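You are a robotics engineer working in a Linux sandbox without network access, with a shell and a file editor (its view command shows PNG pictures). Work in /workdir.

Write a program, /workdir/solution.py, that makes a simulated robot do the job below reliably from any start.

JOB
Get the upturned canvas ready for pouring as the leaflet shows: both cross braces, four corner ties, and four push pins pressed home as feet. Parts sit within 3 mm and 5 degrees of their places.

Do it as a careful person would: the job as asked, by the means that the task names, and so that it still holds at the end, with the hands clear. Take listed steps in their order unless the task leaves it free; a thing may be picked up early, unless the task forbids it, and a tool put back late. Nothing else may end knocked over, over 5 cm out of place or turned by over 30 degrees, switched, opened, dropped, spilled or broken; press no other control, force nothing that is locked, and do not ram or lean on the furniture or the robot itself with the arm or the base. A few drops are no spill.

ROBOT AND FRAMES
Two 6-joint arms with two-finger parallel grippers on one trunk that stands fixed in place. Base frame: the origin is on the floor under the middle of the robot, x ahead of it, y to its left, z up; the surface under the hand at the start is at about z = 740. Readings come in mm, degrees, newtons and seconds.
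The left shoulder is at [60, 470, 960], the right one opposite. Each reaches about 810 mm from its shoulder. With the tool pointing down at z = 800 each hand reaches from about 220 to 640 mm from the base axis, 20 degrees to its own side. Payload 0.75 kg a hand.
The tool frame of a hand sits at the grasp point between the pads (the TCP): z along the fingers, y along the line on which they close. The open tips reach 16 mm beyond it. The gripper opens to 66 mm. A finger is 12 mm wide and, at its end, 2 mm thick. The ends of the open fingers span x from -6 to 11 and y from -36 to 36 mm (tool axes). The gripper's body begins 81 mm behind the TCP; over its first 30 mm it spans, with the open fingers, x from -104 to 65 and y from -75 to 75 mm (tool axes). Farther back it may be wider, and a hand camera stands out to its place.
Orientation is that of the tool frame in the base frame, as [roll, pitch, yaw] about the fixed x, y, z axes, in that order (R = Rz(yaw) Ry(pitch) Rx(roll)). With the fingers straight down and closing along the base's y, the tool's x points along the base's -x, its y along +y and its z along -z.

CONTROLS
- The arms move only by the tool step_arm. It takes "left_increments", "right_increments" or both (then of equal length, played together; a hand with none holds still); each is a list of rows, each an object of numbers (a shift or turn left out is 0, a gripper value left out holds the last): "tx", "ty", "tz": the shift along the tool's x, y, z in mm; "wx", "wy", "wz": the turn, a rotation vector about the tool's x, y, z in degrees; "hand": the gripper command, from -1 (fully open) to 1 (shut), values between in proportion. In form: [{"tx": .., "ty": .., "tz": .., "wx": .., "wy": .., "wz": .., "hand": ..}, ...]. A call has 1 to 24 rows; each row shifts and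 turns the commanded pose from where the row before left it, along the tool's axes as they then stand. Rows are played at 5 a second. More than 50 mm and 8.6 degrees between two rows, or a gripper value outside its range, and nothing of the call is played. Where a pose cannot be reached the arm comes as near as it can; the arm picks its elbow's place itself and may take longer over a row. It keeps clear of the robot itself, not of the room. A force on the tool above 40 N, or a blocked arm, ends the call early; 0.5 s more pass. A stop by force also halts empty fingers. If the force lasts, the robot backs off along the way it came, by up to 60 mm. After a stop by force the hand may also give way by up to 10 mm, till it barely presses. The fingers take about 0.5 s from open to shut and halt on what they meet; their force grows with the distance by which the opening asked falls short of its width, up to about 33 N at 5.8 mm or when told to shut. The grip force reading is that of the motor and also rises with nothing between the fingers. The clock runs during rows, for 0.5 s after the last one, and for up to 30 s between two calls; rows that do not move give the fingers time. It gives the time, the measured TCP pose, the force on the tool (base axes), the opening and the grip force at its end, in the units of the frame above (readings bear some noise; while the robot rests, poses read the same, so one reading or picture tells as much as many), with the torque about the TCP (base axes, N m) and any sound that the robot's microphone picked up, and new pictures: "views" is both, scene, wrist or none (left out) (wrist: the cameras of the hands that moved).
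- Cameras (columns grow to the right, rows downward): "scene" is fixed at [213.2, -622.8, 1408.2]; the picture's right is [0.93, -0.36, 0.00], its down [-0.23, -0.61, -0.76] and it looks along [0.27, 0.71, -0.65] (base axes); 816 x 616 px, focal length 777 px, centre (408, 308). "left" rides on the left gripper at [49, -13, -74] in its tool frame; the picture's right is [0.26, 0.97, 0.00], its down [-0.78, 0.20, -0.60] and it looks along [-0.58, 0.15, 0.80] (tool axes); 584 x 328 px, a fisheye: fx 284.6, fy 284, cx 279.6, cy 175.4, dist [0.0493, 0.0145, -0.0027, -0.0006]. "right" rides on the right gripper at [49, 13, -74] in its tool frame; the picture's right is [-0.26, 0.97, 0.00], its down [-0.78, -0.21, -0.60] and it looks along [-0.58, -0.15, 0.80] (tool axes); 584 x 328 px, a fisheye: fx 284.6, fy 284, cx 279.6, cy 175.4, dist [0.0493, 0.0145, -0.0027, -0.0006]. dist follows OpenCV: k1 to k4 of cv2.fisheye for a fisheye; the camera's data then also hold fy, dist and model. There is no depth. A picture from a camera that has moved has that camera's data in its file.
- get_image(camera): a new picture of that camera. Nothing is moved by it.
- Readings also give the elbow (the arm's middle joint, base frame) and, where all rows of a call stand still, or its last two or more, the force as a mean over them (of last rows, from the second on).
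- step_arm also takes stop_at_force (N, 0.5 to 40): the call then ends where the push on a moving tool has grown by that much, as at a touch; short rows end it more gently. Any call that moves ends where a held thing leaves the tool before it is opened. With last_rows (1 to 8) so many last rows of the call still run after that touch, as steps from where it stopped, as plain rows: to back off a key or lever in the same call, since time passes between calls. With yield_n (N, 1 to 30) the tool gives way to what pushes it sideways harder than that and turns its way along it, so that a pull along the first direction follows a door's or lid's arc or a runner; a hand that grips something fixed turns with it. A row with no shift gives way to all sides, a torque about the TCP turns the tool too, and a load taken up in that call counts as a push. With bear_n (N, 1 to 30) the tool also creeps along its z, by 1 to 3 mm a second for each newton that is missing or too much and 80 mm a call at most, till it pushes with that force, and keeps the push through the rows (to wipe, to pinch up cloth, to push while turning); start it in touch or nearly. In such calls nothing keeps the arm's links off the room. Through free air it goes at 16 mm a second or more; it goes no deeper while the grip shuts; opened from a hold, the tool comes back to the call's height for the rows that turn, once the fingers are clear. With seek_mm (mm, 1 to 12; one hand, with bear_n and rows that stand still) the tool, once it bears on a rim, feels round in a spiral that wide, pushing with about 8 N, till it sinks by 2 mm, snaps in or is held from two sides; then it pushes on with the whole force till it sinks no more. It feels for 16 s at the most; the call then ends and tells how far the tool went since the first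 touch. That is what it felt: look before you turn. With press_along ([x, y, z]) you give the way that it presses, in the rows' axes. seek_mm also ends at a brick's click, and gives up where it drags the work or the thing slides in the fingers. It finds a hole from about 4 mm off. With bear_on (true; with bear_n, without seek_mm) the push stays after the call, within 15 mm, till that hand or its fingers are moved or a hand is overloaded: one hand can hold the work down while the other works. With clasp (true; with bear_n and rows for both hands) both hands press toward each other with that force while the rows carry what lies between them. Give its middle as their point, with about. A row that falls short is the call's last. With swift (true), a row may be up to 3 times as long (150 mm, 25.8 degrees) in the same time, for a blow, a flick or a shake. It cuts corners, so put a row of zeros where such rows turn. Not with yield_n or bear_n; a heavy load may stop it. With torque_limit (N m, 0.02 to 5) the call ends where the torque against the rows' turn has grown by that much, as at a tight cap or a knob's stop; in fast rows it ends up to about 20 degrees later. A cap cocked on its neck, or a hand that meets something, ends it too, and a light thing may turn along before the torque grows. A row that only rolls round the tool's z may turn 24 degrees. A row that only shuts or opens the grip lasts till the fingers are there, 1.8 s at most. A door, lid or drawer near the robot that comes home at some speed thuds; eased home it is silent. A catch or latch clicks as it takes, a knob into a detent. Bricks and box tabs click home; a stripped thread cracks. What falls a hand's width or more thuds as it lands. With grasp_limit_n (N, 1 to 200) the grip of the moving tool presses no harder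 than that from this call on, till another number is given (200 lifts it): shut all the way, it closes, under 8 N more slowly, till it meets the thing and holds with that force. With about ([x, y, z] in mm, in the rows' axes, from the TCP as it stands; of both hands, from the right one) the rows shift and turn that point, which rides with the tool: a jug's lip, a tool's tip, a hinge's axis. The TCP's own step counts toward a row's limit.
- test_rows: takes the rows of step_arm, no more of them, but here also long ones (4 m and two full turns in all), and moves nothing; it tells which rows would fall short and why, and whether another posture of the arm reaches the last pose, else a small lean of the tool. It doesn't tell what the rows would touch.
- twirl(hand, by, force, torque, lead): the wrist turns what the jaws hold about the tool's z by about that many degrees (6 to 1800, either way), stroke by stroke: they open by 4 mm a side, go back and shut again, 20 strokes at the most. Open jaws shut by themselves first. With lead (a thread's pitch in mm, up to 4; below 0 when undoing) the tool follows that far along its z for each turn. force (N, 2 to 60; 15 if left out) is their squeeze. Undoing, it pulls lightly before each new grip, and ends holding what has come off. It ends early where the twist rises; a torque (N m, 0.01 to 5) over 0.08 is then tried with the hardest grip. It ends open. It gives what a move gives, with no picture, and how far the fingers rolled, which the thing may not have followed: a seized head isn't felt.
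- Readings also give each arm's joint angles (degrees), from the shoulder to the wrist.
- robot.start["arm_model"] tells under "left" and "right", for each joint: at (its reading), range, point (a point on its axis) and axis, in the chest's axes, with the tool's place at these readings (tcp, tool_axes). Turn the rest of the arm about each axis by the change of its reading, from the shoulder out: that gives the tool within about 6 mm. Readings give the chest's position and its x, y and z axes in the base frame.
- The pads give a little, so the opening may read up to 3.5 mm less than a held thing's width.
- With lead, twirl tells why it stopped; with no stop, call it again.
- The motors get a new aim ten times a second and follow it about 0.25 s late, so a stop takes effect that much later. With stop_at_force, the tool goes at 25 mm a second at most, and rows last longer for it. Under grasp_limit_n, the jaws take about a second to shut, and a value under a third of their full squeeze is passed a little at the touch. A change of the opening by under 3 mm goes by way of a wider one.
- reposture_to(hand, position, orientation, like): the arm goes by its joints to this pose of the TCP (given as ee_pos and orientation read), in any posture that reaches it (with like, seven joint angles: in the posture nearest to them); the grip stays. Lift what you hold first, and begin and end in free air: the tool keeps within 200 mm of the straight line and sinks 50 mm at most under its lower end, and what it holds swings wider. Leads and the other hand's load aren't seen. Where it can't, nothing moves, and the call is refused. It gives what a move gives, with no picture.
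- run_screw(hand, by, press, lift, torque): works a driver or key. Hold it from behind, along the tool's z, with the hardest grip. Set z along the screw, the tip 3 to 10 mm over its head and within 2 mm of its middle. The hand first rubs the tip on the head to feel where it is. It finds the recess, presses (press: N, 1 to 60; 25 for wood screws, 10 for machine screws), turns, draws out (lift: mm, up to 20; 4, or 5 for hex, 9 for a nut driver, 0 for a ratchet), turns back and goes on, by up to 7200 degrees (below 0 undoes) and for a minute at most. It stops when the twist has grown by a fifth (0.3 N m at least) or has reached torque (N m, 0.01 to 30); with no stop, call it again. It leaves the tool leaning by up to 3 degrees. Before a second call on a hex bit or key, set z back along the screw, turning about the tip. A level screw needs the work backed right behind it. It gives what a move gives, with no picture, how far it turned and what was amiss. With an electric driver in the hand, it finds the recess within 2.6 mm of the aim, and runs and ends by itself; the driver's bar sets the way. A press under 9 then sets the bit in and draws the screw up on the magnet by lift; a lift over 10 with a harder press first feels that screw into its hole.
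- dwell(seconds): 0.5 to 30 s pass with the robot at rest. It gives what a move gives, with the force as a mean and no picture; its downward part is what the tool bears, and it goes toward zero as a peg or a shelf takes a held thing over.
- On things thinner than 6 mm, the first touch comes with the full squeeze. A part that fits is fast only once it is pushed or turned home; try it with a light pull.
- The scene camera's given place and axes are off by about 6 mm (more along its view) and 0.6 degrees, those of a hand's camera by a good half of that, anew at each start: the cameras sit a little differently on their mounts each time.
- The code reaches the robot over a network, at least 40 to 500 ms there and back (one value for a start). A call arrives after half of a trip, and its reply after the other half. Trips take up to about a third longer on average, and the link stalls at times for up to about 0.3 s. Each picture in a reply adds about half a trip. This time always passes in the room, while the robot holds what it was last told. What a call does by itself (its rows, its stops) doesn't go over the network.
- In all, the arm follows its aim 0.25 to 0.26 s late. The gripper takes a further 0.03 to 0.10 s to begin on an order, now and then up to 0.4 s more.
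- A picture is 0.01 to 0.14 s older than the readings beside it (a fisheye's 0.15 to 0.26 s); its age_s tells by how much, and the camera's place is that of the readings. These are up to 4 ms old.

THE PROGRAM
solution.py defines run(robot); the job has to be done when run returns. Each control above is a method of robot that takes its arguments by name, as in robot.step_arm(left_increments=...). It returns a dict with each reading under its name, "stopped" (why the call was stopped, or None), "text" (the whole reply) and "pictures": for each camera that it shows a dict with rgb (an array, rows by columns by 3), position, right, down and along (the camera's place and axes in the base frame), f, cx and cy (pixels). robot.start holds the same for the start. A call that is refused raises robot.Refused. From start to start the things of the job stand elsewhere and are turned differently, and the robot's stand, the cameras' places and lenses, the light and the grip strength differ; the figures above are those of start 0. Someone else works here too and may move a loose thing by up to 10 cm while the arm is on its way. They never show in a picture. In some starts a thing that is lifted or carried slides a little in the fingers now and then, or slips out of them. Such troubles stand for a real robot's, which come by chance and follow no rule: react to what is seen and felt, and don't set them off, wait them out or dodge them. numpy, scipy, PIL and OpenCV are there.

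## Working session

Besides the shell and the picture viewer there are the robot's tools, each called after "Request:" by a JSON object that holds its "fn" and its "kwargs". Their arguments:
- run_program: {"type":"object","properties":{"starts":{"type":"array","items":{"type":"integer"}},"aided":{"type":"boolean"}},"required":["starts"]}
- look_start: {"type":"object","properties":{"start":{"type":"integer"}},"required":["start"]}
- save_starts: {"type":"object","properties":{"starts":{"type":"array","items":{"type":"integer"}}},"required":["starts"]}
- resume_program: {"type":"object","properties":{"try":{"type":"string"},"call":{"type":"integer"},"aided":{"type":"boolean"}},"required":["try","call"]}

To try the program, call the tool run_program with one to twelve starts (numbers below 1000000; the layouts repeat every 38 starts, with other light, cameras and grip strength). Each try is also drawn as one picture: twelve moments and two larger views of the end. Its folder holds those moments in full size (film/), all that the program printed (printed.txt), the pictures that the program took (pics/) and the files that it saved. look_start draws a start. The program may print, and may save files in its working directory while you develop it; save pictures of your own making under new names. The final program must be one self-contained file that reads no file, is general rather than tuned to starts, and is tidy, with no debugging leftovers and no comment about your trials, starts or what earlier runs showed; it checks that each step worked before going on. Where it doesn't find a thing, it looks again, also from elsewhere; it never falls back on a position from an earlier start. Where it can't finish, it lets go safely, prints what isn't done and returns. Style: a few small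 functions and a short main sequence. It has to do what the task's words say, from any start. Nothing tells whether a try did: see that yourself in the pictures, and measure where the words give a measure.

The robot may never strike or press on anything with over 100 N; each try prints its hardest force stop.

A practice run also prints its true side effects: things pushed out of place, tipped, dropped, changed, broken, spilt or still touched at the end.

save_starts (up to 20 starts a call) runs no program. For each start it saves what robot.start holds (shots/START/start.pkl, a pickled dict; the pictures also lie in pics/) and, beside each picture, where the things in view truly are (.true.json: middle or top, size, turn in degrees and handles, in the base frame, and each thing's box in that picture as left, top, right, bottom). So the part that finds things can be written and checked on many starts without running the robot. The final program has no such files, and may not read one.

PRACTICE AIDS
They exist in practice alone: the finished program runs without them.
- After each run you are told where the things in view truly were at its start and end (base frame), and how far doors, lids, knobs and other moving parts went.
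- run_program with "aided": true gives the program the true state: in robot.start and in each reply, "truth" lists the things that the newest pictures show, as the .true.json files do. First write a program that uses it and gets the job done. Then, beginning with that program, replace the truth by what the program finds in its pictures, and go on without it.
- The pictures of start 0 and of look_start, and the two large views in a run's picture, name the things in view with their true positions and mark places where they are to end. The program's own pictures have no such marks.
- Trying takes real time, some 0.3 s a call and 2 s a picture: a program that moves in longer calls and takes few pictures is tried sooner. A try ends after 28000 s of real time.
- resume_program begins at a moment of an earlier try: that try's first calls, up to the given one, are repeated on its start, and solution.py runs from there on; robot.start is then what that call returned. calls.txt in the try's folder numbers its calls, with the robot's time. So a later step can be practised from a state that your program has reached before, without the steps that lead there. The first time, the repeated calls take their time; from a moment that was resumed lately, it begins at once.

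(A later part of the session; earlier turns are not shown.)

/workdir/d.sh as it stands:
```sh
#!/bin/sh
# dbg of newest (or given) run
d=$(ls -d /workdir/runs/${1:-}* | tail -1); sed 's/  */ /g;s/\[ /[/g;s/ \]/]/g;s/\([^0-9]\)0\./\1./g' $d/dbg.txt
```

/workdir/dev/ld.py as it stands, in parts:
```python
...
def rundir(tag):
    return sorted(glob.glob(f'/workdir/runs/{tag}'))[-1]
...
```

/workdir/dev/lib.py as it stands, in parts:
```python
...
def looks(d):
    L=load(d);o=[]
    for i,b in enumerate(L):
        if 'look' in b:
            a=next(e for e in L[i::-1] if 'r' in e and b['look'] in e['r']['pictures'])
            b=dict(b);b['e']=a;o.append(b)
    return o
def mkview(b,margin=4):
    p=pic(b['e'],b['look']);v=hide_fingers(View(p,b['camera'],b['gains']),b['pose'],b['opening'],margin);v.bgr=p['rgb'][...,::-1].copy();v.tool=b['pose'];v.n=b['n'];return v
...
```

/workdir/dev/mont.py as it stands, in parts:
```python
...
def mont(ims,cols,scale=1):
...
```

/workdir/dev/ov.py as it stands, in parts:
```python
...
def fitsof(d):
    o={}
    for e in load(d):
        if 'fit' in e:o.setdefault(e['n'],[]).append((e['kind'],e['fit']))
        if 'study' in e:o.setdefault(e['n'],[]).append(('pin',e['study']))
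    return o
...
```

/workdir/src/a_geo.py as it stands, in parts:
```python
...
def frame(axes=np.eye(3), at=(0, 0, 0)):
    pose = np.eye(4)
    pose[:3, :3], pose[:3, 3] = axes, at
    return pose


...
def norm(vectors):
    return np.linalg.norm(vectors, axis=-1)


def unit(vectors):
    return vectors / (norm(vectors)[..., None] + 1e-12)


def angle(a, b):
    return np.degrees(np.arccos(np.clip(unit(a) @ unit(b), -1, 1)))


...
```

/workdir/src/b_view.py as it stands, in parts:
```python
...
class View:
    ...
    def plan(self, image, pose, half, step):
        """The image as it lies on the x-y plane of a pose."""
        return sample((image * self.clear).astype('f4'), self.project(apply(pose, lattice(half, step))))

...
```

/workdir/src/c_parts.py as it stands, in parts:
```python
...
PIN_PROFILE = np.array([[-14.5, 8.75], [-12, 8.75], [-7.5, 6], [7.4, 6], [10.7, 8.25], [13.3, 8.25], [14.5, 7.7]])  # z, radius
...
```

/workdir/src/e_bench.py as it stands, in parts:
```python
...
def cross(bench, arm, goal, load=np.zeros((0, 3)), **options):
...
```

View /workdir/tmp/a.jpg

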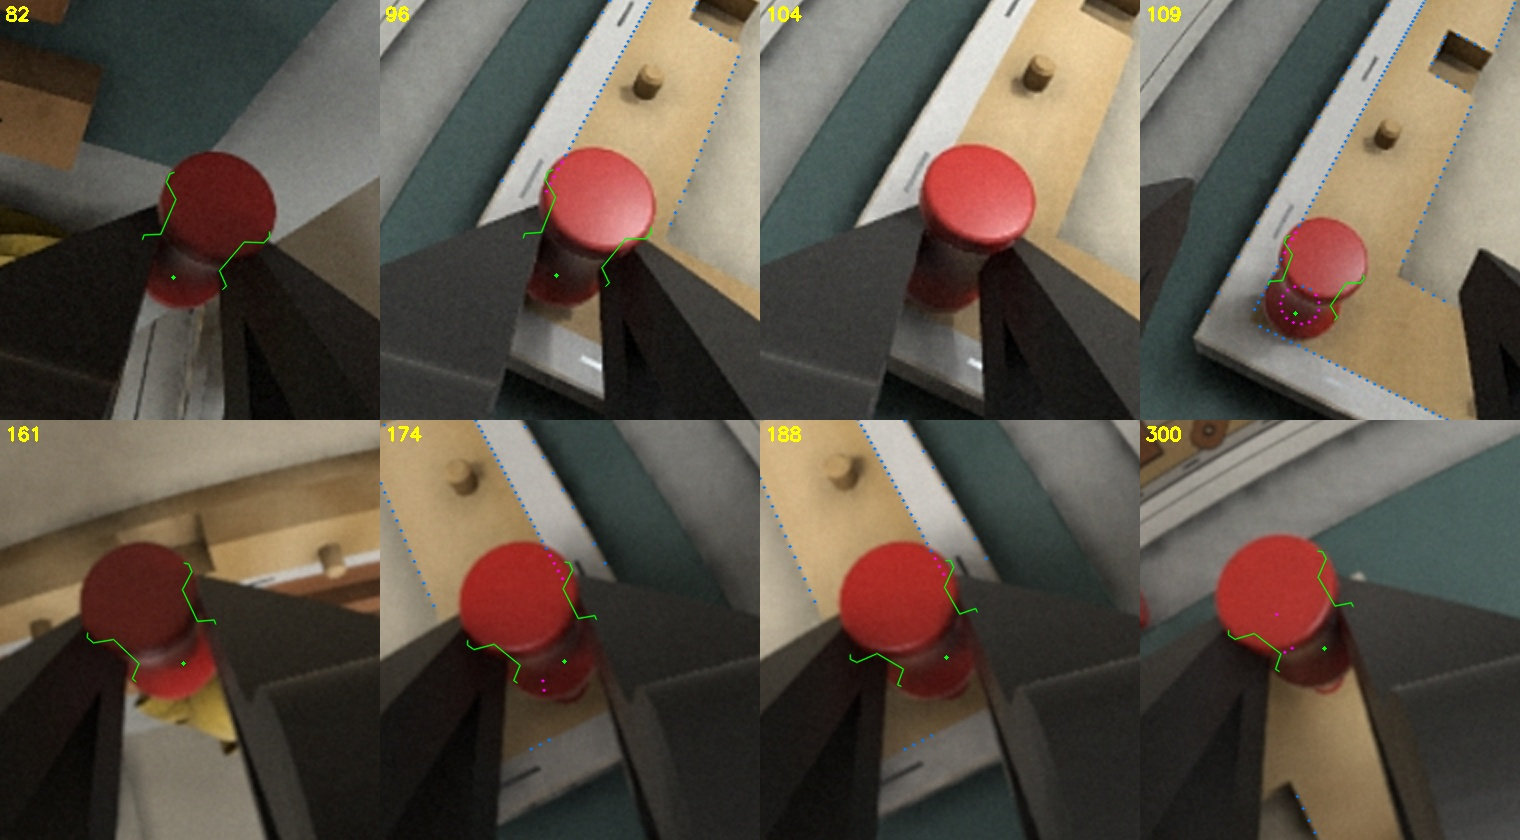

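```bash
cd /workdir/dev && cat > t9.py <<'EOF'
from ov import *
ims=[];W=[]
for t in ('021_start1','021_start2','021_start34'):
    d=rundir(t);F=fitsof(d)
    for b in looks(d):
        for kind,P in F.get(b['n'],[]):
            to=b['camera'][:3,3]-P[:3,3]
            if kind!='pin' or abs(angle(to,P[:3,2])-90)>14 or norm(to)>135 or b['opening']<20:continue
            v=mkview(b);z=P[:3,2];y=unit(np.cross(to,z));Q=frame(np.c_[z,y,np.cross(z,y)],P[:3,3])
            im=np.dstack([v.plan(v.bgr[...,c],Q,(25,12),.1) for c in range(3)]).astype('u1')
            for s in(-1,1):cv2.polylines(im,[(PIN_PROFILE*[10,10*s]+[250,120]).astype('i4')],False,(0,255,0),1)
            cv2.putText(im,f"{t[9:]} {b['n']} {norm(to):.0f} {angle(to,z):.0f} z{P[2,3]:.1f}",(3,15),0,.5,(0,255,255),1);ims.append(im)
print(len(ims));cv2.imwrite('/workdir/tmp/a.jpg',mont(ims[:9],3))
EOF
python3 t9.py; cd ..; for s in 2 34; do ./d.sh 021_start$s | grep 'TROUBLE\|CHECK\|press\|PLAN\|lined\|!!\| at ' | cut -c1-95 | head -32; done
```

```text
12
55 125s PLAN pin left True .26 [482.27 328.66 747.25] [474.27 44.2 778.5] 53.47 40.0
59 149s PLAN pin left True .03 [481.82 327.72 747.84] [474.27 44.2 778.5] 52.26 40.0
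69 166s at [.54 .32 1.01 .29 .47 .59] [-3.9 -.5 1.9]
75 179s lined [-.06 -5.01 -15.3 .35] [-.51 .18]
83 187s lined [.1 1.61 -4.39 -.11] [.38 .2]
88 192s lined [.02 2.5 -3.18 -.14] [-.52 .51]
91 195s lined [-.48 1.55 -3.14 .17] [-.39 .87]
94 197s lined [-1.33 -.06 -3.39 .12] [-.33 .44]
109 213s lined [-1.64 -1.33 .72 .22] [2.46 -3.06]
113 217s TROUBLE the pin could not be lined up
138 268s PLAN pin left False 8.37 [228.69 105.45 748.35] [295.73 -47.81 772.72] 1.16 .16
142 293s PLAN pin left False 8.56 [228.99 105.24 747.5] [295.73 -47.81 772.72] .35 .16
152 315s at [.12 .31 -.27 .19 -.08 -.27] [-.3 -.7 1.4]
168 338s PLAN pin left True 1.0 [295.91 -48.21 772.72] [473.96 43.76 778.28] 49.84 39.97
171 348s TROUBLE the pin is no longer where it was seen
196 399s PLAN pin left False 10.84 [230.48 170.92 748.55] [382. -11. 754.5] 11.81 15.0
201 430s PLAN pin right False 11.34 [473.43 36.83 780.03] [382. -81. 754.5] 43.0 30.0
215 474s PLAN pin right False 11.1 [473.72 36.89 779.51] [382. -81. 754.5] 43.12 30.0
226 496s at [6.98 -1.86 25.19 .48 -1.37 -.23] [2.5 2. -.2]
227 497s TROUBLE the fingers missed the pin
55 133s PLAN pin left True 1.3 [275.77 238.96 747.69] [527.93 190.13 778.5] 42.88 45.0
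59 158s PLAN pin left True 4.92 [282.47 323.54 748.82] [527.93 190.13 778.5] 42.81 50.0
63 172s PLAN pin left True 4.51 [282.18 323.5 747.81] [527.93 190.13 778.5] 42.08 50.0
72 192s at [-.03 .74 -.45 .02 . -.27] [-.2 .6 1.7]
78 205s TROUBLE the canvas is no longer where it was seen
103 260s PLAN pin left False 7.68 [274.99 238.5 749.72] [349.1 99.76 772.5] 13.64 15.0
107 285s PLAN pin left False 7.72 [275.86 238.58 748.04] [349.1 99.76 772.5] 13.37 15.0
117 304s at [1.6 .03 -.15 .27 .84 -.12] [-.9 .8 2.5]
131 326s PLAN pin left True .0 [349.13 99.28 772.5] [527.93 190.13 778.5] 55.0 35.0
133 331s TROUBLE the pin is no longer where it was seen
158 384s PLAN pin left False 8.01 [619.42 461.6 748.29] [471.3 134.69 754.5] 10.96 15.0
162 411s PLAN pin left False 9.48 [621.01 462.07 746.56] [471.3 134.69 754.5] 13.38 15.0
169 424s at [-.73 -.31 .65 .06 -.57 .2] [-1.6 -.1 1.1]
186 452s PLAN pin left True 1.57 [473.17 132.87 754.5] [527.93 190.13 778.5] 40.0 50.0
197 472s at [1.38 .71 -.51 .07 1.04 -.24] [-.7 1.2 1.5]
203 484s TROUBLE the canvas is no longer where it was seen
```

View /workdir/tmp/a.jpg

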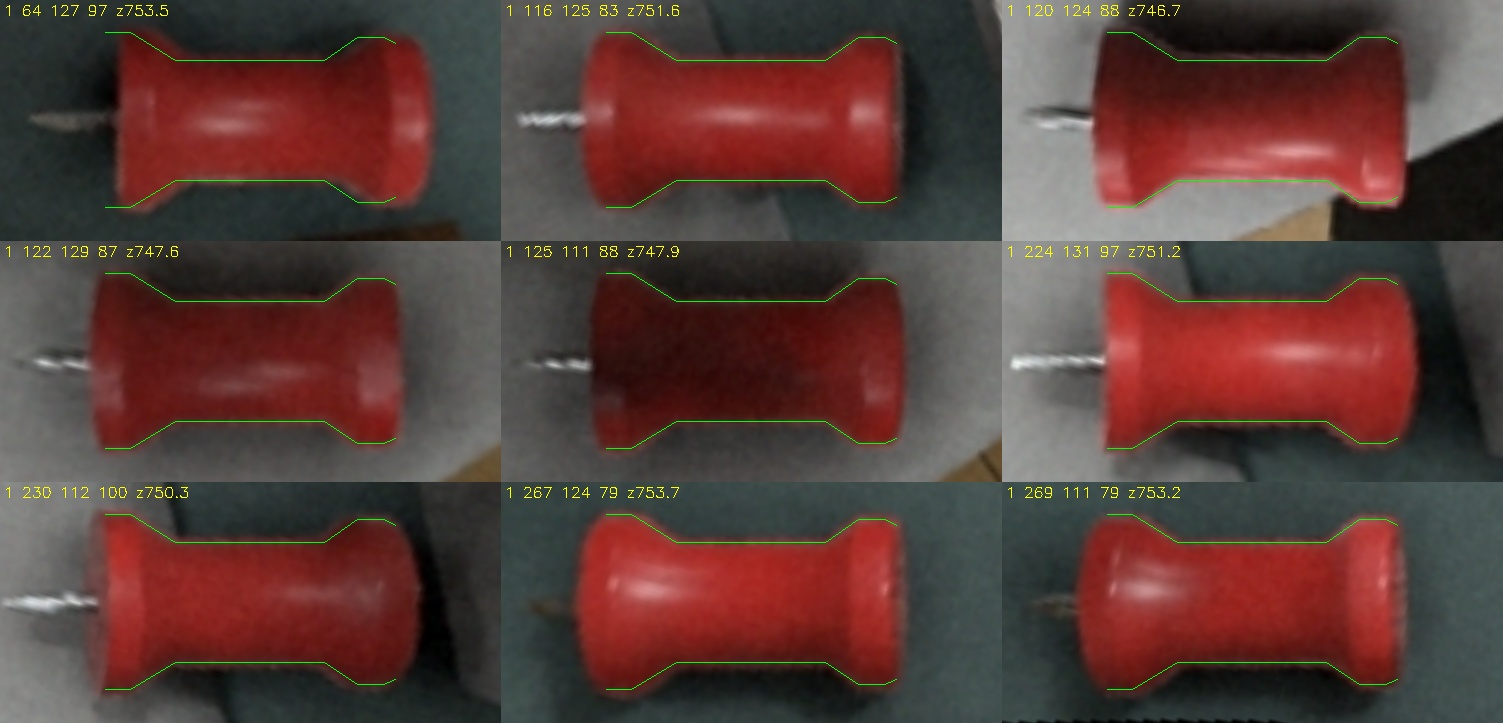

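```bash
cd /workdir && ls && wc -l src/* && cat build.sh d.sh c.sh && cat src/a_geo.py src/b_view.py
```

```text
__pycache__
build.sh
c.sh
d.sh
dev
old
pics
runs
shots
solution.py
src
start0
tmp
  106 src/a_geo.py
  213 src/b_view.py
  140 src/c_parts.py
  179 src/d_arm.py
  139 src/e_bench.py
   63 src/f_cal.py
  181 src/g_survey.py
  137 src/h_plan.py
  236 src/i_act.py
   52 src/j_main.py
 1446 total
#!/bin/sh
# usage: build.sh dev/eN.py   (experiment)
cd /workdir && cat src/[a-y]_*.py dev/log.py "$@" > solution.py && python3 -m py_compile solution.py && wc -l solution.py
#!/bin/sh
# dbg of newest (or given) run
d=$(ls -d /workdir/runs/${1:-}* | tail -1); sed 's/  */ /g;s/\[ /[/g;s/ \]/]/g;s/\([^0-9]\)0\./\1./g' $d/dbg.txt
sed 's/  */ /g;s/\[ /[/g;s/ \]/]/g;s/\([^0-9]\)0\./\1./g'
"""Get an upturned canvas ready for pouring: two cross braces, four corner ties, four push pins.

Lengths are in mm and angles in degrees. A pose is a 4x4 matrix, in the base frame unless said otherwise.
"""
import copy
import functools
import itertools
from dataclasses import dataclass

import cv2
import numpy as np
from scipy.optimize import least_squares
from scipy.spatial.transform import Rotation

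# ---------------------------------------------------------------- poses

UP = np.array([0., 0., 1.])
DOWN = np.diag([-1., 1., -1.])  # tool axes with the fingers straight down


def rot(axis, degrees):
    c, s = np.cos(np.radians(degrees)), np.sin(np.radians(degrees))
    if axis == 'x':
        return np.array([[1, 0, 0], [0, c, -s], [0, s, c]])
    if axis == 'y':
        return np.array([[c, 0, s], [0, 1, 0], [-s, 0, c]])
    return np.array([[c, -s, 0], [s, c, 0], [0, 0, 1]])


def frame(axes=np.eye(3), at=(0, 0, 0)):
    pose = np.eye(4)
    pose[:3, :3], pose[:3, 3] = axes, at
    return pose


def shift(x=0., y=0., z=0.):
    return frame(at=(x, y, z))


def flat(x, y, z, yaw):
    return frame(rot('z', yaw), (x, y, z))


def yaw_of(pose):
    return np.degrees(np.arctan2(pose[1, 0], pose[0, 0]))


def inv(pose):
    return frame(pose[:3, :3].T, -pose[:3, :3].T @ pose[:3, 3])


def apply(pose, points):
    return np.asarray(points, float) @ pose[:3, :3].T + pose[:3, 3]


def twist(six):
    """The pose with this shift and rotation vector."""
    return frame(cv2.Rodrigues(np.radians(np.asarray(six[3:], float)))[0], six[:3])


def untwist(pose):
    return np.r_[pose[:3, 3], Rotation.from_matrix(pose[:3, :3]).as_rotvec(degrees=True)]


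def norm(vectors):
    return np.linalg.norm(vectors, axis=-1)


def unit(vectors):
    return vectors / (norm(vectors)[..., None] + 1e-12)


def angle(a, b):
    return np.degrees(np.arccos(np.clip(unit(a) @ unit(b), -1, 1)))


# ---------------------------------------------------------------- arm kinematics

SIDES = {'left': 1, 'right': -1}
UPPER_ARM, FOREARM, WRIST_TO_TCP, ELBOW_OFFSET = 305.94, 300., 199.7, 11.31


def shoulder(side):
    return np.array([60., 470. * side, 960.])


def forward(side, q):
    base = rot('z', q[0])
    forearm = base @ rot('y', q[1] + q[2] - 90)
    wrist = shoulder(side) + base @ rot('y', q[1] + ELBOW_OFFSET)[:, 2] * UPPER_ARM + forearm[:, 0] * FOREARM
    axes = forearm @ rot('x', q[3]) @ rot('y', q[4] + 90) @ rot('z', q[5])
    return frame(axes, wrist + axes[:, 2] * WRIST_TO_TCP)


def inverse(side, pose):
    """Joint angles for a pose; one that is out of reach gives a straight elbow."""
    reach = pose[:3, 3] - WRIST_TO_TCP * pose[:3, 2] - shoulder(side)
    length = np.clip(norm(reach), 50, UPPER_ARM + FOREARM - .1)
    rise = np.degrees(np.arccos((UPPER_ARM ** 2 + length ** 2 - FOREARM ** 2) / (2 * UPPER_ARM * length)))
    bend = np.degrees(np.arccos((length ** 2 - UPPER_ARM ** 2 - FOREARM ** 2) / (2 * UPPER_ARM * FOREARM)))
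    q = [np.degrees(np.arctan2(reach[1], reach[0])), angle(reach, UP) - rise - ELBOW_OFFSET, bend + ELBOW_OFFSET]
    m = (rot('z', q[0]) @ rot('y', q[1] + q[2] - 90)).T @ pose[:3, :3] @ rot('y', -90)
    wrist = np.arctan2(m[1, 0], -m[2, 0]), np.arccos(np.clip(m[0, 0], -1, 1)), np.arctan2(m[0, 1], m[0, 2])
    return np.array([*q, *np.degrees(wrist)])


# ---------------------------------------------------------------- pictures

PAD_X, TIP_Z = 2.5, 16.  # middle of a finger's end in the tool frame
# Sections through a finger: z, half width, distance of the inner and the outer face from the tip's pad.
FINGER = np.array([[16, 4.5, 0, 2], [-36, 24.5, 2.6, 24], [-45, 28, 3, 27], [-54, 24, 3.5, 27], [-70, 22, 8, 27]])


def finger_corners(opening):
    """Corners of the sections of both fingers in the tool frame."""
    return np.array([[[[PAD_X + sx * half, sy * (opening / 2 + y), z] for sx in (-1, 1) for y in (inner, outer)]
                      for z, half, inner, outer in FINGER] for sy in (-1, 1)])


def camera_pose(picture):
    u, _, v = np.linalg.svd(np.array([picture['right'], picture['down'], picture['along']]).T)
    return frame(u @ v, picture['position'])


def white_balance(rgb):
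    """Channel gains that make the greyish parts of a picture grey."""
    pixels, gains = rgb[::3, ::3].reshape(-1, 3), np.ones(3)
    pixels = pixels[(pixels.min(1) > 50) & (pixels.max(1) < 240)]
    for evenness in (.65, .8, .88):
        grey = (pixels * gains)[(pixels * gains).min(1) > evenness * (pixels * gains).max(1)]
        if len(grey) > 50:
            gains /= np.median(grey / grey.mean(1, keepdims=True), 0)
    return gains


def sample(image, uv):
    uv = np.atleast_2d(uv).astype('f4')
    values = cv2.remap(image, uv if uv.ndim == 3 else uv[None], None, cv2.INTER_LINEAR)
    return values if uv.ndim == 3 else values[0]


class View:
    """A picture of a hand camera, with the camera's pose and a mask of the pixels that nothing known hides."""

    def __init__(self, picture, camera, gains):
        self.camera = camera
        self.focal, self.centre = np.array([picture['f'], picture['fy']]), np.array([picture['cx'], picture['cy']])
        self.lens = np.r_[np.asarray(picture['dist'])[::-1], 1]
        r, g, b = cv2.split(cv2.GaussianBlur((picture['rgb'] * gains).astype('f4'), (0, 0), .7))
        self.colour = np.dstack([r + g + b + 30, r - g, g - b])
        self.light = self.colour[..., 0]
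        self.red, self.yellow = (r - g) / self.light, (g - b) / self.light
        self.clear = np.ones(r.shape, 'f4')

    def project(self, points):
        p = apply(inv(self.camera), points)
        r = norm(p[..., :2]) + 1e-9
        t = np.arctan2(r, p[..., 2])
        return p[..., :2] * (t * np.polyval(self.lens, np.minimum(t * t, 2.2)) / r)[..., None] * self.focal + self.centre

    def rays(self, uv):
        d = (uv - self.centre) / self.focal
        t = r = norm(d)[..., None] + 1e-9
        for _ in range(8):
            t = r / np.polyval(self.lens, t * t)
        return np.concatenate([d / r * np.sin(t), np.cos(t)], -1) @ self.camera[:3, :3].T

    def sees(self, points):
        return sample(self.clear, self.project(points)) > .99

    def plan(self, image, pose, half, step):
        """The image as it lies on the x-y plane of a pose."""
        return sample((image * self.clear).astype('f4'), self.project(apply(pose, lattice(half, step))))

    def without(self, solids, margin=3):
        """This view with convex solids, each given by its corners, masked out."""
        hidden = np.zeros(self.clear.shape, 'u1')
        for corners in solids:
            if apply(inv(self.camera), corners)[:, 2].max() < 0:
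                continue
            a, b = np.triu_indices(len(corners), 1)
            outline = self.project(np.linspace(corners[a], corners[b], 5).reshape(-1, 3))
            cv2.fillConvexPoly(hidden, cv2.convexHull(outline.round().astype('i4')), 1)
        view = copy.copy(self)
        view.clear = self.clear * (1 - cv2.dilate(hidden, disc(margin)))
        return view


def lattice(half, step):
    """Points of the x-y plane round the origin, by row (y) and column (x)."""
    x, y = np.meshgrid(*[np.arange(-h, h + .01, step) for h in half])
    return np.dstack([x, y, 0 * x])


def disc(radius):
    return cv2.getStructuringElement(cv2.MORPH_ELLIPSE, (2 * int(radius) + 1,) * 2)


# ---------------------------------------------------------------- fitting edges to a picture
# A row of edges holds a point, the edge's direction, the way across it, and how light, red and yellow change that way.

ANY, DARKER, LESS_RED, PALER = (0, 0, 0), (-1, 0, 0), (0, -6, 0), (0, -5, -5)


def line_edges(a, b, across, change, step=3):
    a, b = np.array(a, float), np.array(b, float)
    n = max(1, round(norm(b - a) / step))
    return [[*(a + (b - a) * (i + .5) / n), *unit(b - a), *across, *change] for i in range(n)]


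def arc_edges(centre, radius, angles, change):
    return [[*(centre + radius * rot('z', a)[:, 0]), *rot('z', a)[:, 1], *rot('z', a)[:, 0], *change] for a in angles]


def turned_edges(edges, angles):
    edges = np.array(edges)
    return np.vstack([np.hstack([(edges[:, :9].reshape(-1, 3) @ rot('z', a).T).reshape(-1, 9), edges[:, 9:]])
                      for a in angles])


def find_edges(view, pose, edges, reach):
    """Search across each edge. Gives the pixels found, the normals, the distances (nan: none) and which are in view."""
    points = edges[:, :3]
    uv, ahead, beside = (view.project(apply(pose, points + .1 * d)) for d in (0, edges[:, 3:6], edges[:, 6:9]))
    along = unit(ahead - uv)
    normal = along[:, ::-1] * [1, -1]
    normal *= np.sign(((beside - uv) * normal).sum(1))[:, None]
    steps = np.arange(-reach - 1.5, reach + 1.6, .5)
    track = uv[:, None] + normal[:, None] * steps[:, None]
    colour = sum(sample(view.colour, track + k * along[:, None]) for k in (-1.5, 0, 1.5))
    clear = sample(view.clear, track) > .99
    change = (colour[:, 4:] - colour[:, :-4]) / (colour[..., 0].max(1)[:, None, None] + 1)
    score = np.where(edges[:, 9:].any(1)[:, None], (change * edges[:, None, 9:]).sum(2), norm(change * [1, 4, 4]))
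    score *= clear[:, 4:] & clear[:, :-4]
    steps = steps[2:-2]
    peaks = (score[:, 1:-1] >= np.maximum(score[:, :-2], score[:, 2:])) & (np.minimum(score[:, :-2], score[:, 2:]) > 0)
    best = np.argmax((score * np.exp(-.5 * (steps / reach) ** 2))[:, 1:-1] * peaks, 1) + 1
    before, peak, after = (score[np.arange(len(best)), best + k] for k in (-1, 0, 1))
    offset = steps[best] + .25 * (before - after) / np.minimum(before - 2 * peak + after, -1e-6)
    seen = clear[:, len(steps) // 2 + 2]
    offset[~(seen & (peak > .07) & peaks.any(1))] = np.nan
    return uv + normal * offset[:, None], normal, offset, seen


@dataclass
class Fit:
    pose: np.ndarray
    information: np.ndarray
    matched: int
    share: float


def fit_edges(view, edges_at, guess, spread, reaches=(8, 5, 3, 2, 2)):
    """The pose near a guess, which is off by about spread along and about its own axes, that fits the picture."""
    pose, prior = guess, np.diag(1 / np.square(spread))
    information = np.zeros((6, 6))
    for reach in reaches:
        edges = edges_at(view, pose)
        found, normal, offset, _ = find_edges(view, pose, edges, reach)
        ok = np.isfinite(offset)
        for width in np.maximum(.5, reach / np.array([3, 4.5, 6])) if ok.any() else ():
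            moved = np.array([apply(pose @ nudge, edges[ok, :3]) for nudge in NUDGES])
            misses = ((view.project(moved) - found[ok]) * normal[ok]).sum(2)
            slopes = (misses[1:] - misses[0]) * 1e3
            weighted = slopes / (width + misses[0] ** 2 / width) ** 2
            information = weighted @ slopes.T
            pull = weighted @ misses[0] + prior @ untwist(inv(guess) @ pose)
            pose = pose @ twist(-np.linalg.solve(information + prior, pull))
    _, _, offset, seen = find_edges(view, pose, edges_at(view, pose), 2)
    matched = int((np.abs(offset) < 1.2).sum())
    return Fit(pose, information, matched, matched / max(seen.sum(), 20))


NUDGES = [twist(d) for d in np.vstack([np.zeros(6), np.eye(6) * 1e-3])]

# ---------------------------------------------------------------- the canvas

TABLE, BOARD, FRAME_TOP = 740., 746., 764.  # heights
CANVAS_HALF, WOOD_OUTER, WOOD_INNER, NOTCH_END, NOTCH_HALF = 110.3, 101., 73.9, 89.85, 10.2
HOLE, PEG = 92., 40.  # pilot holes lie at (HOLE, HOLE) and pegs at (HOLE, PEG), mirrored all round
QUARTERS = (0, 90, 180, 270)
CANVAS_MARKS = turned_edges(line_edges((WOOD_OUTER, -99, 0), (WOOD_OUTER, 99, 0), (1, 0, 0), PALER, 2)
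                            + arc_edges((HOLE, HOLE, 0), 4.6, range(0, 360, 24), (1, -3, 0)), QUARTERS)
CANVAS_RIMS = turned_edges(line_edges((CANVAS_HALF, -106, 0), (CANVAS_HALF, 106, 0), (1, 0, 0), DARKER, 5)
                           + line_edges((NOTCH_END, -8, 0), (NOTCH_END, 8, 0), (-1, 0, 0), ANY)
                           + [edge for s in (-1, 1) for edge in
                              line_edges((WOOD_INNER, 13 * s, 0), (WOOD_INNER, 71 * s, 0), (-1, 0, 0), ANY)
                              + line_edges((76, NOTCH_HALF * s, 0), (88, NOTCH_HALF * s, 0), (0, -s, 0), ANY)], QUARTERS)


def facing(view, pose, rims):
    """How squarely the wall under each rim faces the camera; below zero it is hidden."""
    return (unit(apply(inv(pose), view.camera[:3, 3]) - rims[:, :3]) * rims[:, 6:9]).sum(1)


def canvas_edges(view, pose):
    """The marks on the frame, and those rims that can't be taken for the foot of their wall."""
    wall = facing(view, pose, CANVAS_RIMS)
    return np.vstack([CANVAS_MARKS, CANVAS_RIMS[(wall < .01) | (wall > .35) & ~CANVAS_RIMS[:, 9:].any(1)]])


def fit_canvas(view, guess, spread, reaches=(8, 5, 3, 2, 2)):
    return fit_edges(view, canvas_edges, guess, spread, reaches)


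def spot_canvas(view, near, span, yaws):
    """A rough pose: where the ring of pale wood lies, within span of a pose."""
    out = abs(lattice((120, 120), 4)).max(2)
    ring = ((out > WOOD_INNER) & (out < WOOD_OUTER)).astype('f4')
    wood = np.exp(-((view.red - .06) / .05) ** 2 - ((view.yellow - .11) / .05) ** 2) - .2
    found = []
    for yaw in yaws:
        plane = near @ frame(rot('z', yaw))
        match = cv2.matchTemplate(view.plan(wood, plane, [120 + span] * 2, 4), ring - ring.mean(), cv2.TM_CCORR)
        _, score, _, (col, row) = cv2.minMaxLoc(match)
        found.append((score, plane @ shift(4 * col - span, 4 * row - span)))
    return max(found, key=lambda item: item[0])[1]
```

```bash
cd /workdir && cat src/c_parts.py src/d_arm.py
```

```text
# ---------------------------------------------------------------- braces and ties

BAR_WIDTH, TIE_HOLE = 20., (HOLE - PEG) / np.sqrt(2)
HALF_SIZE = {'lower brace': (89.5, 10, 5), 'upper brace': (89.5, 10, 5), 'tie': (48.8, 10, 4.5), 'pin': (9, 9, 15)}


def bar_outline(kind):
    """The rim of a bar's top face, and the marks on that face."""
    x, y, z = HALF_SIZE[kind]
    r = 9 if kind == 'tie' else .5
    gap = NOTCH_HALF + 1 if kind == 'lower brace' else 0
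    rim = line_edges((x, r - y, z), (x, y - r, z), (1, 0, 0), LESS_RED, 1)
    for s in (-1, 1):
        rim += line_edges((gap, s * y, z), (x - r, s * y, z), (0, s, 0), LESS_RED, 2)
        if kind == 'tie':
            rim += arc_edges((x - r, s * (y - r), z), r, s * np.arange(7, 90, 12), LESS_RED)
    marks = {'tie': arc_edges((TIE_HOLE, 0, z), 3.2, range(0, 360, 15), (1, 0, 0)),
             'lower brace': line_edges((NOTCH_HALF, -8, z), (NOTCH_HALF, 8, z), (1, 0, 0), ANY, 2), 'upper brace': rim[:1]}
    return turned_edges(rim, (0, 180)), turned_edges(marks[kind], (0, 180))


OUTLINES = {kind: bar_outline(kind) for kind in ('lower brace', 'upper brace', 'tie')}


def bar_edges(kind, view, pose):
    """A bar's marks and its outline in the picture: the rim, or the foot where the side is in view."""
    outline, marks = OUTLINES[kind][0].copy(), OUTLINES[kind][1]
    outline[facing(view, pose, outline) > 0, 2] *= -1
    return np.vstack([outline, marks])


def fit_bar(view, kind, guess, spread, reaches=(12, 8, 5, 3, 2, 2)):
    return fit_edges(view, functools.partial(bar_edges, kind), guess, spread, reaches)


# ---------------------------------------------------------------- push pins
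# A pin's frame lies in the middle of its red body, with z from the needle to the head.

PIN_PROFILE = np.array([[-14.5, 8.75], [-12, 8.75], [-7.5, 6], [7.4, 6], [10.7, 8.25], [13.3, 8.25], [14.5, 7.7]])  # z, radius
NEEDLE_TIP = np.array([0, 0, -23.5])


def pin_distances(profile):
    """Signed distance from a pin's body by z and radius, in steps of 0.1 mm."""
    z, r = np.mgrid[-60:60:.1, 0:60:.1]
    inside = (r < np.interp(z, *profile.T, left=0, right=0)).astype('u1')
    outer, inner = (cv2.distanceTransform(m, cv2.DIST_L2, cv2.DIST_MASK_PRECISE) for m in (1 - inside, inside))
    return (outer - inner) / 10


PIN_DISTANCES = pin_distances(PIN_PROFILE)


def ray_gaps(pose, origins, rays):
    """By how much each ray misses a pin; below zero it goes through."""
    o, d = apply(inv(pose), origins), rays @ pose[:3, :3]
    o = (o - d * (o * d).sum(1)[:, None]).astype('f4')
    t = np.linspace(-17, 17, 60, dtype='f4')
    z = o[:, 2:] + t * d[:, 2:].astype('f4')
    r = np.sqrt(np.maximum((o * o).sum(1)[:, None] + t * t - z * z, 0))
    return cv2.remap(PIN_DISTANCES, r * 10, z * 10 + 600, cv2.INTER_LINEAR, borderMode=cv2.BORDER_REPLICATE).min(1)


def red_mask(view):
    return cv2.morphologyEx((view.red - 1.2 * abs(view.yellow) > .16).astype('u1'), cv2.MORPH_OPEN, disc(1))


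def red_outline(view):
    """Pixels, finely placed, on the outline of everything as red as a pin."""
    mask = red_mask(view)
    outlines, _ = cv2.findContours(mask, cv2.RETR_EXTERNAL, cv2.CHAIN_APPROX_NONE)
    uv = np.vstack([c[:, 0] for c in outlines] + [[[-9, -9]]])
    soft = cv2.GaussianBlur(mask.astype('f4'), (0, 0), 1.5)
    outward = -unit(sample(np.dstack(np.gradient(soft)[::-1]), uv))
    steps = np.arange(-2.5, 3.6, .25)
    track = uv[:, None] + outward[:, None] * steps[:, None]
    redness = sample(view.colour, track) @ [0, 1, -1]
    drop = np.maximum(redness[:, :-4] - redness[:, 4:], 1e-3) ** 3
    uv = uv + outward * (drop @ steps[2:-2] / drop.sum(1))[:, None]
    return uv[sample(view.clear, track).min(1) > .99]


def outline_rays(views, centre, radius, others=()):
    """Origins and directions of rays that graze something red near a point, other than the pins at known poses."""
    origins, rays = [], []
    for view in views:
        d = view.rays(red_outline(view))
        d = d[norm(np.cross(centre - view.camera[:3, 3], d)) < radius]
        rays.append(d[::1 + len(d) // 250])
        origins.append(np.tile(view.camera[:3, 3], (len(rays[-1]), 1)))
    origins, rays = np.vstack(origins), np.vstack(rays)
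    for pose in others:
        free = ray_gaps(pose, origins, rays) > 1 if len(rays) else []
        origins, rays = origins[free], rays[free]
    return origins, rays


def fit_pin(grazing, guess, spread, widths=(5, 5, 4, 3, 2, 1.5, 1, .7, .5, .5)):
    """The pin pose near a guess that the rays graze."""
    pose, prior = guess, np.diag(1 / np.square(spread))
    steps = np.array([.2, .2, .2, 1, 1, 1])
    information = np.zeros((6, 6))
    if not len(grazing[0]):
        return Fit(guess, information, 0, 0)
    for width in widths:
        gaps = ray_gaps(pose, *grazing)
        slopes = np.array([ray_gaps(pose @ twist(d), *grazing) - gaps for d in np.diag(steps)[:5]] + [0 * gaps])
        slopes /= steps[:, None]
        weighted = slopes / (width + gaps ** 2 / width) ** 2
        information = weighted @ slopes.T
        pose = pose @ twist(-np.linalg.solve(information + prior, weighted @ gaps + prior @ untwist(inv(guess) @ pose)))
    closeness = 1 / (1 + (ray_gaps(pose, *grazing) / .4) ** 2)
    return Fit(pose, information, closeness.sum(), closeness.mean())


def pin_pose(centre, azimuth, tilt):
    return frame(rot('z', azimuth) @ rot('y', tilt), centre)


def unrolled(pose):
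    """The same pin, with its y axis level."""
    return pin_pose(pose[:3, 3], np.degrees(np.arctan2(pose[1, 2], pose[0, 2])), angle(pose[:3, 2], UP))


def needle_sign(view, pose):
    """How much a thin ridge stands out where the needle would be."""
    across = unit(np.cross(pose[:3, 2], pose[:3, 3] - view.camera[:3, 3]))
    axis = apply(pose, np.outer(np.arange(-21, -15, .5), UP))
    uv = view.project(axis[:, None] + np.arange(-4, 4.1, .25)[:, None] * across)
    usable = (sample(view.clear, uv) > .99).all(1)
    if angle(pose[:3, 2], view.camera[:3, 3] - axis[-1]) < 90:
        usable &= (sample(view.red, uv) < .2).all(1)
    if usable.sum() < 4:
        return 0
    strip = np.log(sample(view.light, uv)[usable])
    left, middle, right = strip[:, :-14], strip[:, 7:-7], strip[:, 14:]
    ridge = middle - np.clip(middle, np.minimum(left, right), np.maximum(left, right))
    return np.median(abs(ridge), 0).max()


# ---------------------------------------------------------------- one arm

# Expected size of an arm's errors: joint offsets, their sine and cosine parts, pose of its base, pose of its camera.
ERROR_SPREAD = np.array([1.2, 1.5, 1.5, 4, 4, 4] + [.4] * 12 + [15] * 3 + [.4] * 3 + [3] * 3 + [.35] * 3)
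DEAD_BAND = np.array([.35, .8, .35, .15, .12, .4])  # how far a joint's command leads it before it moves
STIFFNESS = np.array([1.7, 4.4, 4.5, 1., 1.2, .18])  # N m per degree
WIDE, FINGERTIP = 66., (PAD_X, 0, TIP_Z)


class Trouble(Exception):
    """A step did not go as planned."""


class Arm:
    def __init__(self, robot, name):
        self.robot, self.name, self.side = robot, name, SIDES[name]
        self.errors = np.zeros(len(ERROR_SPREAD))
        self.grip, self.parked, self.snapped = -1., False, False
        self.balances = [white_balance(robot.start['pictures'][name]['rgb'])]
        self.read(robot.start)
        self.aim = self.q
        self.mount = inv(self.reading) @ camera_pose(robot.start['pictures'][name])

    def read(self, reply):
        axes = Rotation.from_euler('xyz', reply[self.name + '_orientation'], degrees=True).as_matrix()
        self.reading = frame(axes, reply[self.name + '_ee_pos'])
        self.q = inverse(self.side, self.reading)
        self.snapped |= 'snap' in reply['text']
        self.opening, self.force = reply[self.name + '_width'], np.array(reply[self.name + '_contact_force'])

    def true(self, reading, errors=None):
        """Where the tool is at this reading."""
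        e = self.errors if errors is None else errors
        q = inverse(self.side, reading)
        bent = q + e[:6] + e[6:12] * np.sin(np.radians(q)) + e[12:18] * np.cos(np.radians(q))
        return twist(e[18:24]) @ forward(self.side, bent) @ inv(forward(self.side, q)) @ reading

    def joints(self, pose):
        """The joint readings at which the tool is truly at this pose."""
        e = self.errors
        q = bent = inverse(self.side, inv(twist(e[18:24])) @ pose)
        for _ in range(3):
            q = bent - e[:6] - e[6:12] * np.sin(np.radians(q)) - e[12:18] * np.cos(np.radians(q))
        return np.r_[q[:5], (q[5] + 180) % 360 - 180]

    def camera(self, reading, errors):
        return self.true(reading, errors) @ self.mount @ twist(errors[24:])

    @property
    def pose(self):
        return self.true(self.reading)

    def rows(self, waypoints, step, rest):
        poses, q = [forward(self.side, self.aim)], self.aim
        for goal in waypoints:
            for n in itertools.count(1):
                leg = [forward(self.side, at) for at in np.linspace(q, goal, n + 1)]
                moves = np.array([untwist(inv(a) @ b) for a, b in zip(leg, leg[1:])])
                if norm(moves[:, :3]).max() <= step and norm(moves[:, 3:]).max() <= 8:
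                    break
            poses, q = poses + leg[1:], goal
        poses += poses[-1:] * rest
        return [dict(zip(('tx', 'ty', 'tz', 'wx', 'wy', 'wz'), untwist(inv(a) @ b).round(4).tolist()), hand=self.grip)
                for a, b in zip(poses, poses[1:])]

    def play(self, waypoints, step=25, rest=0, touching=False, **options):
        """Aim the joints through these angles, in rows of at most step mm."""
        rows = self.rows(waypoints, step, rest)
        for first in range(0, len(rows), 24):
            reply = self.robot.step_arm(**{self.name + '_increments': rows[first:first + 24]}, **options)
            self.read(reply)
            if reply['stopped']:
                self.aim = self.q
                raise Trouble(reply['stopped'])
        self.aim = waypoints[-1] if len(waypoints) else self.aim
        if not touching:
            self.aim = self.q + np.clip(self.aim - self.q, -DEAD_BAND, DEAD_BAND)
        note(h=self.name, aim=self.aim, q=self.q, pose=self.pose, force=self.force)  # DBG

    def follow(self, waypoints, step=25, **options):
        """Go through these joint angles, with every joint's aim leading by its dead band."""
        moves = np.diff([self.q, *waypoints], axis=0)
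        leads = .85 * DEAD_BAND * np.tanh(6 * moves / (norm(moves)[:, None] + 1))
        ahead = [q - .8 * move + lead if k == 0 else q + lead
                 for q, move, lead in zip(waypoints, moves, leads) if norm(move) > .05 for k in (0, 1)]
        self.play(ahead, step, **options)

    def move(self, pose, step=15, **options):
        self.follow([self.joints(pose)], step, **options)

    def jacobian(self, point):
        """How a point of the tool moves (x, y, z) and how the tool yaws, per degree of each joint."""
        pose, nudged = self.pose, [self.true(forward(self.side, self.q + d)) for d in np.eye(6) * .01]
        return np.array([self.miss(other, point, pose) for other in nudged]).T / .01

    def miss(self, goal, point, pose=None):
        pose = self.pose if pose is None else pose
        return np.r_[apply(goal, point) - apply(pose, point), untwist(goal @ inv(pose))[5]]

    def steer(self, point, way):
        """The change of aim that moves a point by x, y, z and yaw: by the free-running wrist, and the shoulder to sink."""
        slopes, change = self.jacobian(point), np.zeros(6)
        change[[1, 3, 4, 5]] = np.linalg.solve(slopes[:, [1, 3, 4, 5]], way)
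        if change[1] < 0 or way[2] >= 0:
            change[1], change[3:] = 0, np.linalg.solve(slopes[[0, 1, 3], 3:], np.delete(way, 2))
        return change / max(1, abs(change).max() / 4)

    def glide(self, goal, point=FINGERTIP, level=.6, pace=2., gain=.7, tries=14):
        """Ease a point of the tool down to a pose, to within level of it sideways. Gives False if it is held up."""
        self.aim = self.aim + np.eye(6)[1] * max(0, self.q[1] + .85 * DEAD_BAND[1] - self.aim[1])
        stalls = 0
        for _ in range(tries):
            miss, before = self.miss(goal, point), self.q[1]
            note(glide=miss, force=self.force, lead=self.aim - self.q)  # DBG
            aside, height = norm(miss[:2]), -miss[2]
            if aside < level and height < .6:
                return True
            change = self.steer(point, np.r_[gain * miss[:2], -np.clip(height, 0, pace), gain * miss[3]])
            self.play([self.aim + change], 5, touching=True)
            if height > .6:
                stalls = (stalls + 1) * (self.q[1] - before < .45 * change[1])
            if stalls > 1 and self.aim[1] - self.q[1] > DEAD_BAND[1] + .3:
                break
        return self.miss(goal, point)[2] > -.6

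    def shake(self, point, radius):
        """Rub a point of the tool round in a spiral, out and back in, yawing to and fro."""
        turns = np.linspace(0, 1, 25)[1:, None]
        ways = np.sin(np.pi * turns) * np.sin(2 * np.pi * (turns * [4, 4, 0, 5.5] + [0, .25, 0, 0])) * [radius, radius, 0, 1.4]
        self.play([self.aim + self.steer(point, way) for way in ways], 45, touching=True)

    def press(self, point, force, way=np.zeros(4)):
        """Bear down harder on a point of the tool by this force, as it moves this way."""
        torque = -np.degrees(self.jacobian(point)[2]) / 1000 * force
        self.play([self.aim + torque / STIFFNESS + self.steer(point, way)], 2.5, touching=True)

    def settle(self, goal, point=FINGERTIP, level=.5, height=1., turn=1., yaw=None, tries=20):
        """Bring a point of the tool to within level and height (mm) and turn (degrees) of a pose."""
        stuck = np.zeros(6)
        for k in range(tries):
            miss = apply(goal, point) - apply(self.pose, point)
            twisted = untwist(goal @ inv(self.pose))[3:]
            note(settle=k, miss=np.r_[miss, twisted], q=self.q, lead=self.aim - self.q, level=level)  # DBG
            leaning, turned = norm(twisted[:2]) > turn, abs(twisted[2]) > (yaw or turn)
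            if norm(miss[:2]) < level and abs(miss[2]) < height and not leaning and not turned:
                return True
            need, slopes = self.joints(goal) - self.q, self.jacobian(point)[:3]
            if not leaning and norm(miss) < 4:
                need[3:] = 0, 0, twisted[2] / self.pose[2, 2] * turned
            if abs(miss[2]) < height / 2:
                need[:3] = np.insert(np.linalg.solve(slopes[:2, [0, 2]], (miss - slopes[:, 3:] @ need[3:])[:2]), 1, 0)
            else:
                need[:3] = np.linalg.solve(slopes[:, :3], miss - slopes[:, 3:] @ need[3:])
            active = abs(need) > np.r_[.4 * level / norm(slopes.T[:3]), .15, .15, .05]
            way, before = np.sign(need) * active, self.q
            free_play = np.maximum(.75 * DEAD_BAND - way * (self.aim - self.q), 0)
            relax = .3 * (self.q - self.aim) * ~active
            self.play([self.aim + way * (free_play + .75 * abs(need) + .04 * stuck) + relax], step=4, touching=k > 0)
            stuck = np.minimum(stuck + 1, 3) * active * (way * (self.q - before) < .25 * abs(need))
        return False

    def fingers(self, opening, **options):
        self.grip = float(np.clip(1 - 2 * opening / WIDE, -1, 1))
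        self.play([], rest=3, **options)

    def look(self, margin=4):
        picture = self.robot.get_image(camera=self.name)['pictures'][self.name]
        if len(self.balances) < 15:
            self.balances.append(white_balance(picture['rgb']))
        view = View(picture, self.camera(self.reading, self.errors), np.median(self.balances, 0))
        note(look=self.name, pose=self.pose, camera=view.camera, gains=np.median(self.balances, 0), opening=self.opening, reading=self.reading)  # DBG
        return hide_fingers(view, self.pose, self.opening, margin)


def hide_fingers(view, tool, opening, margin):
    fingers = apply(tool, finger_corners(opening))
    return view.without([f[i:i + 2].reshape(-1, 3) for f in fingers for i in range(len(FINGER) - 1)], margin)
```

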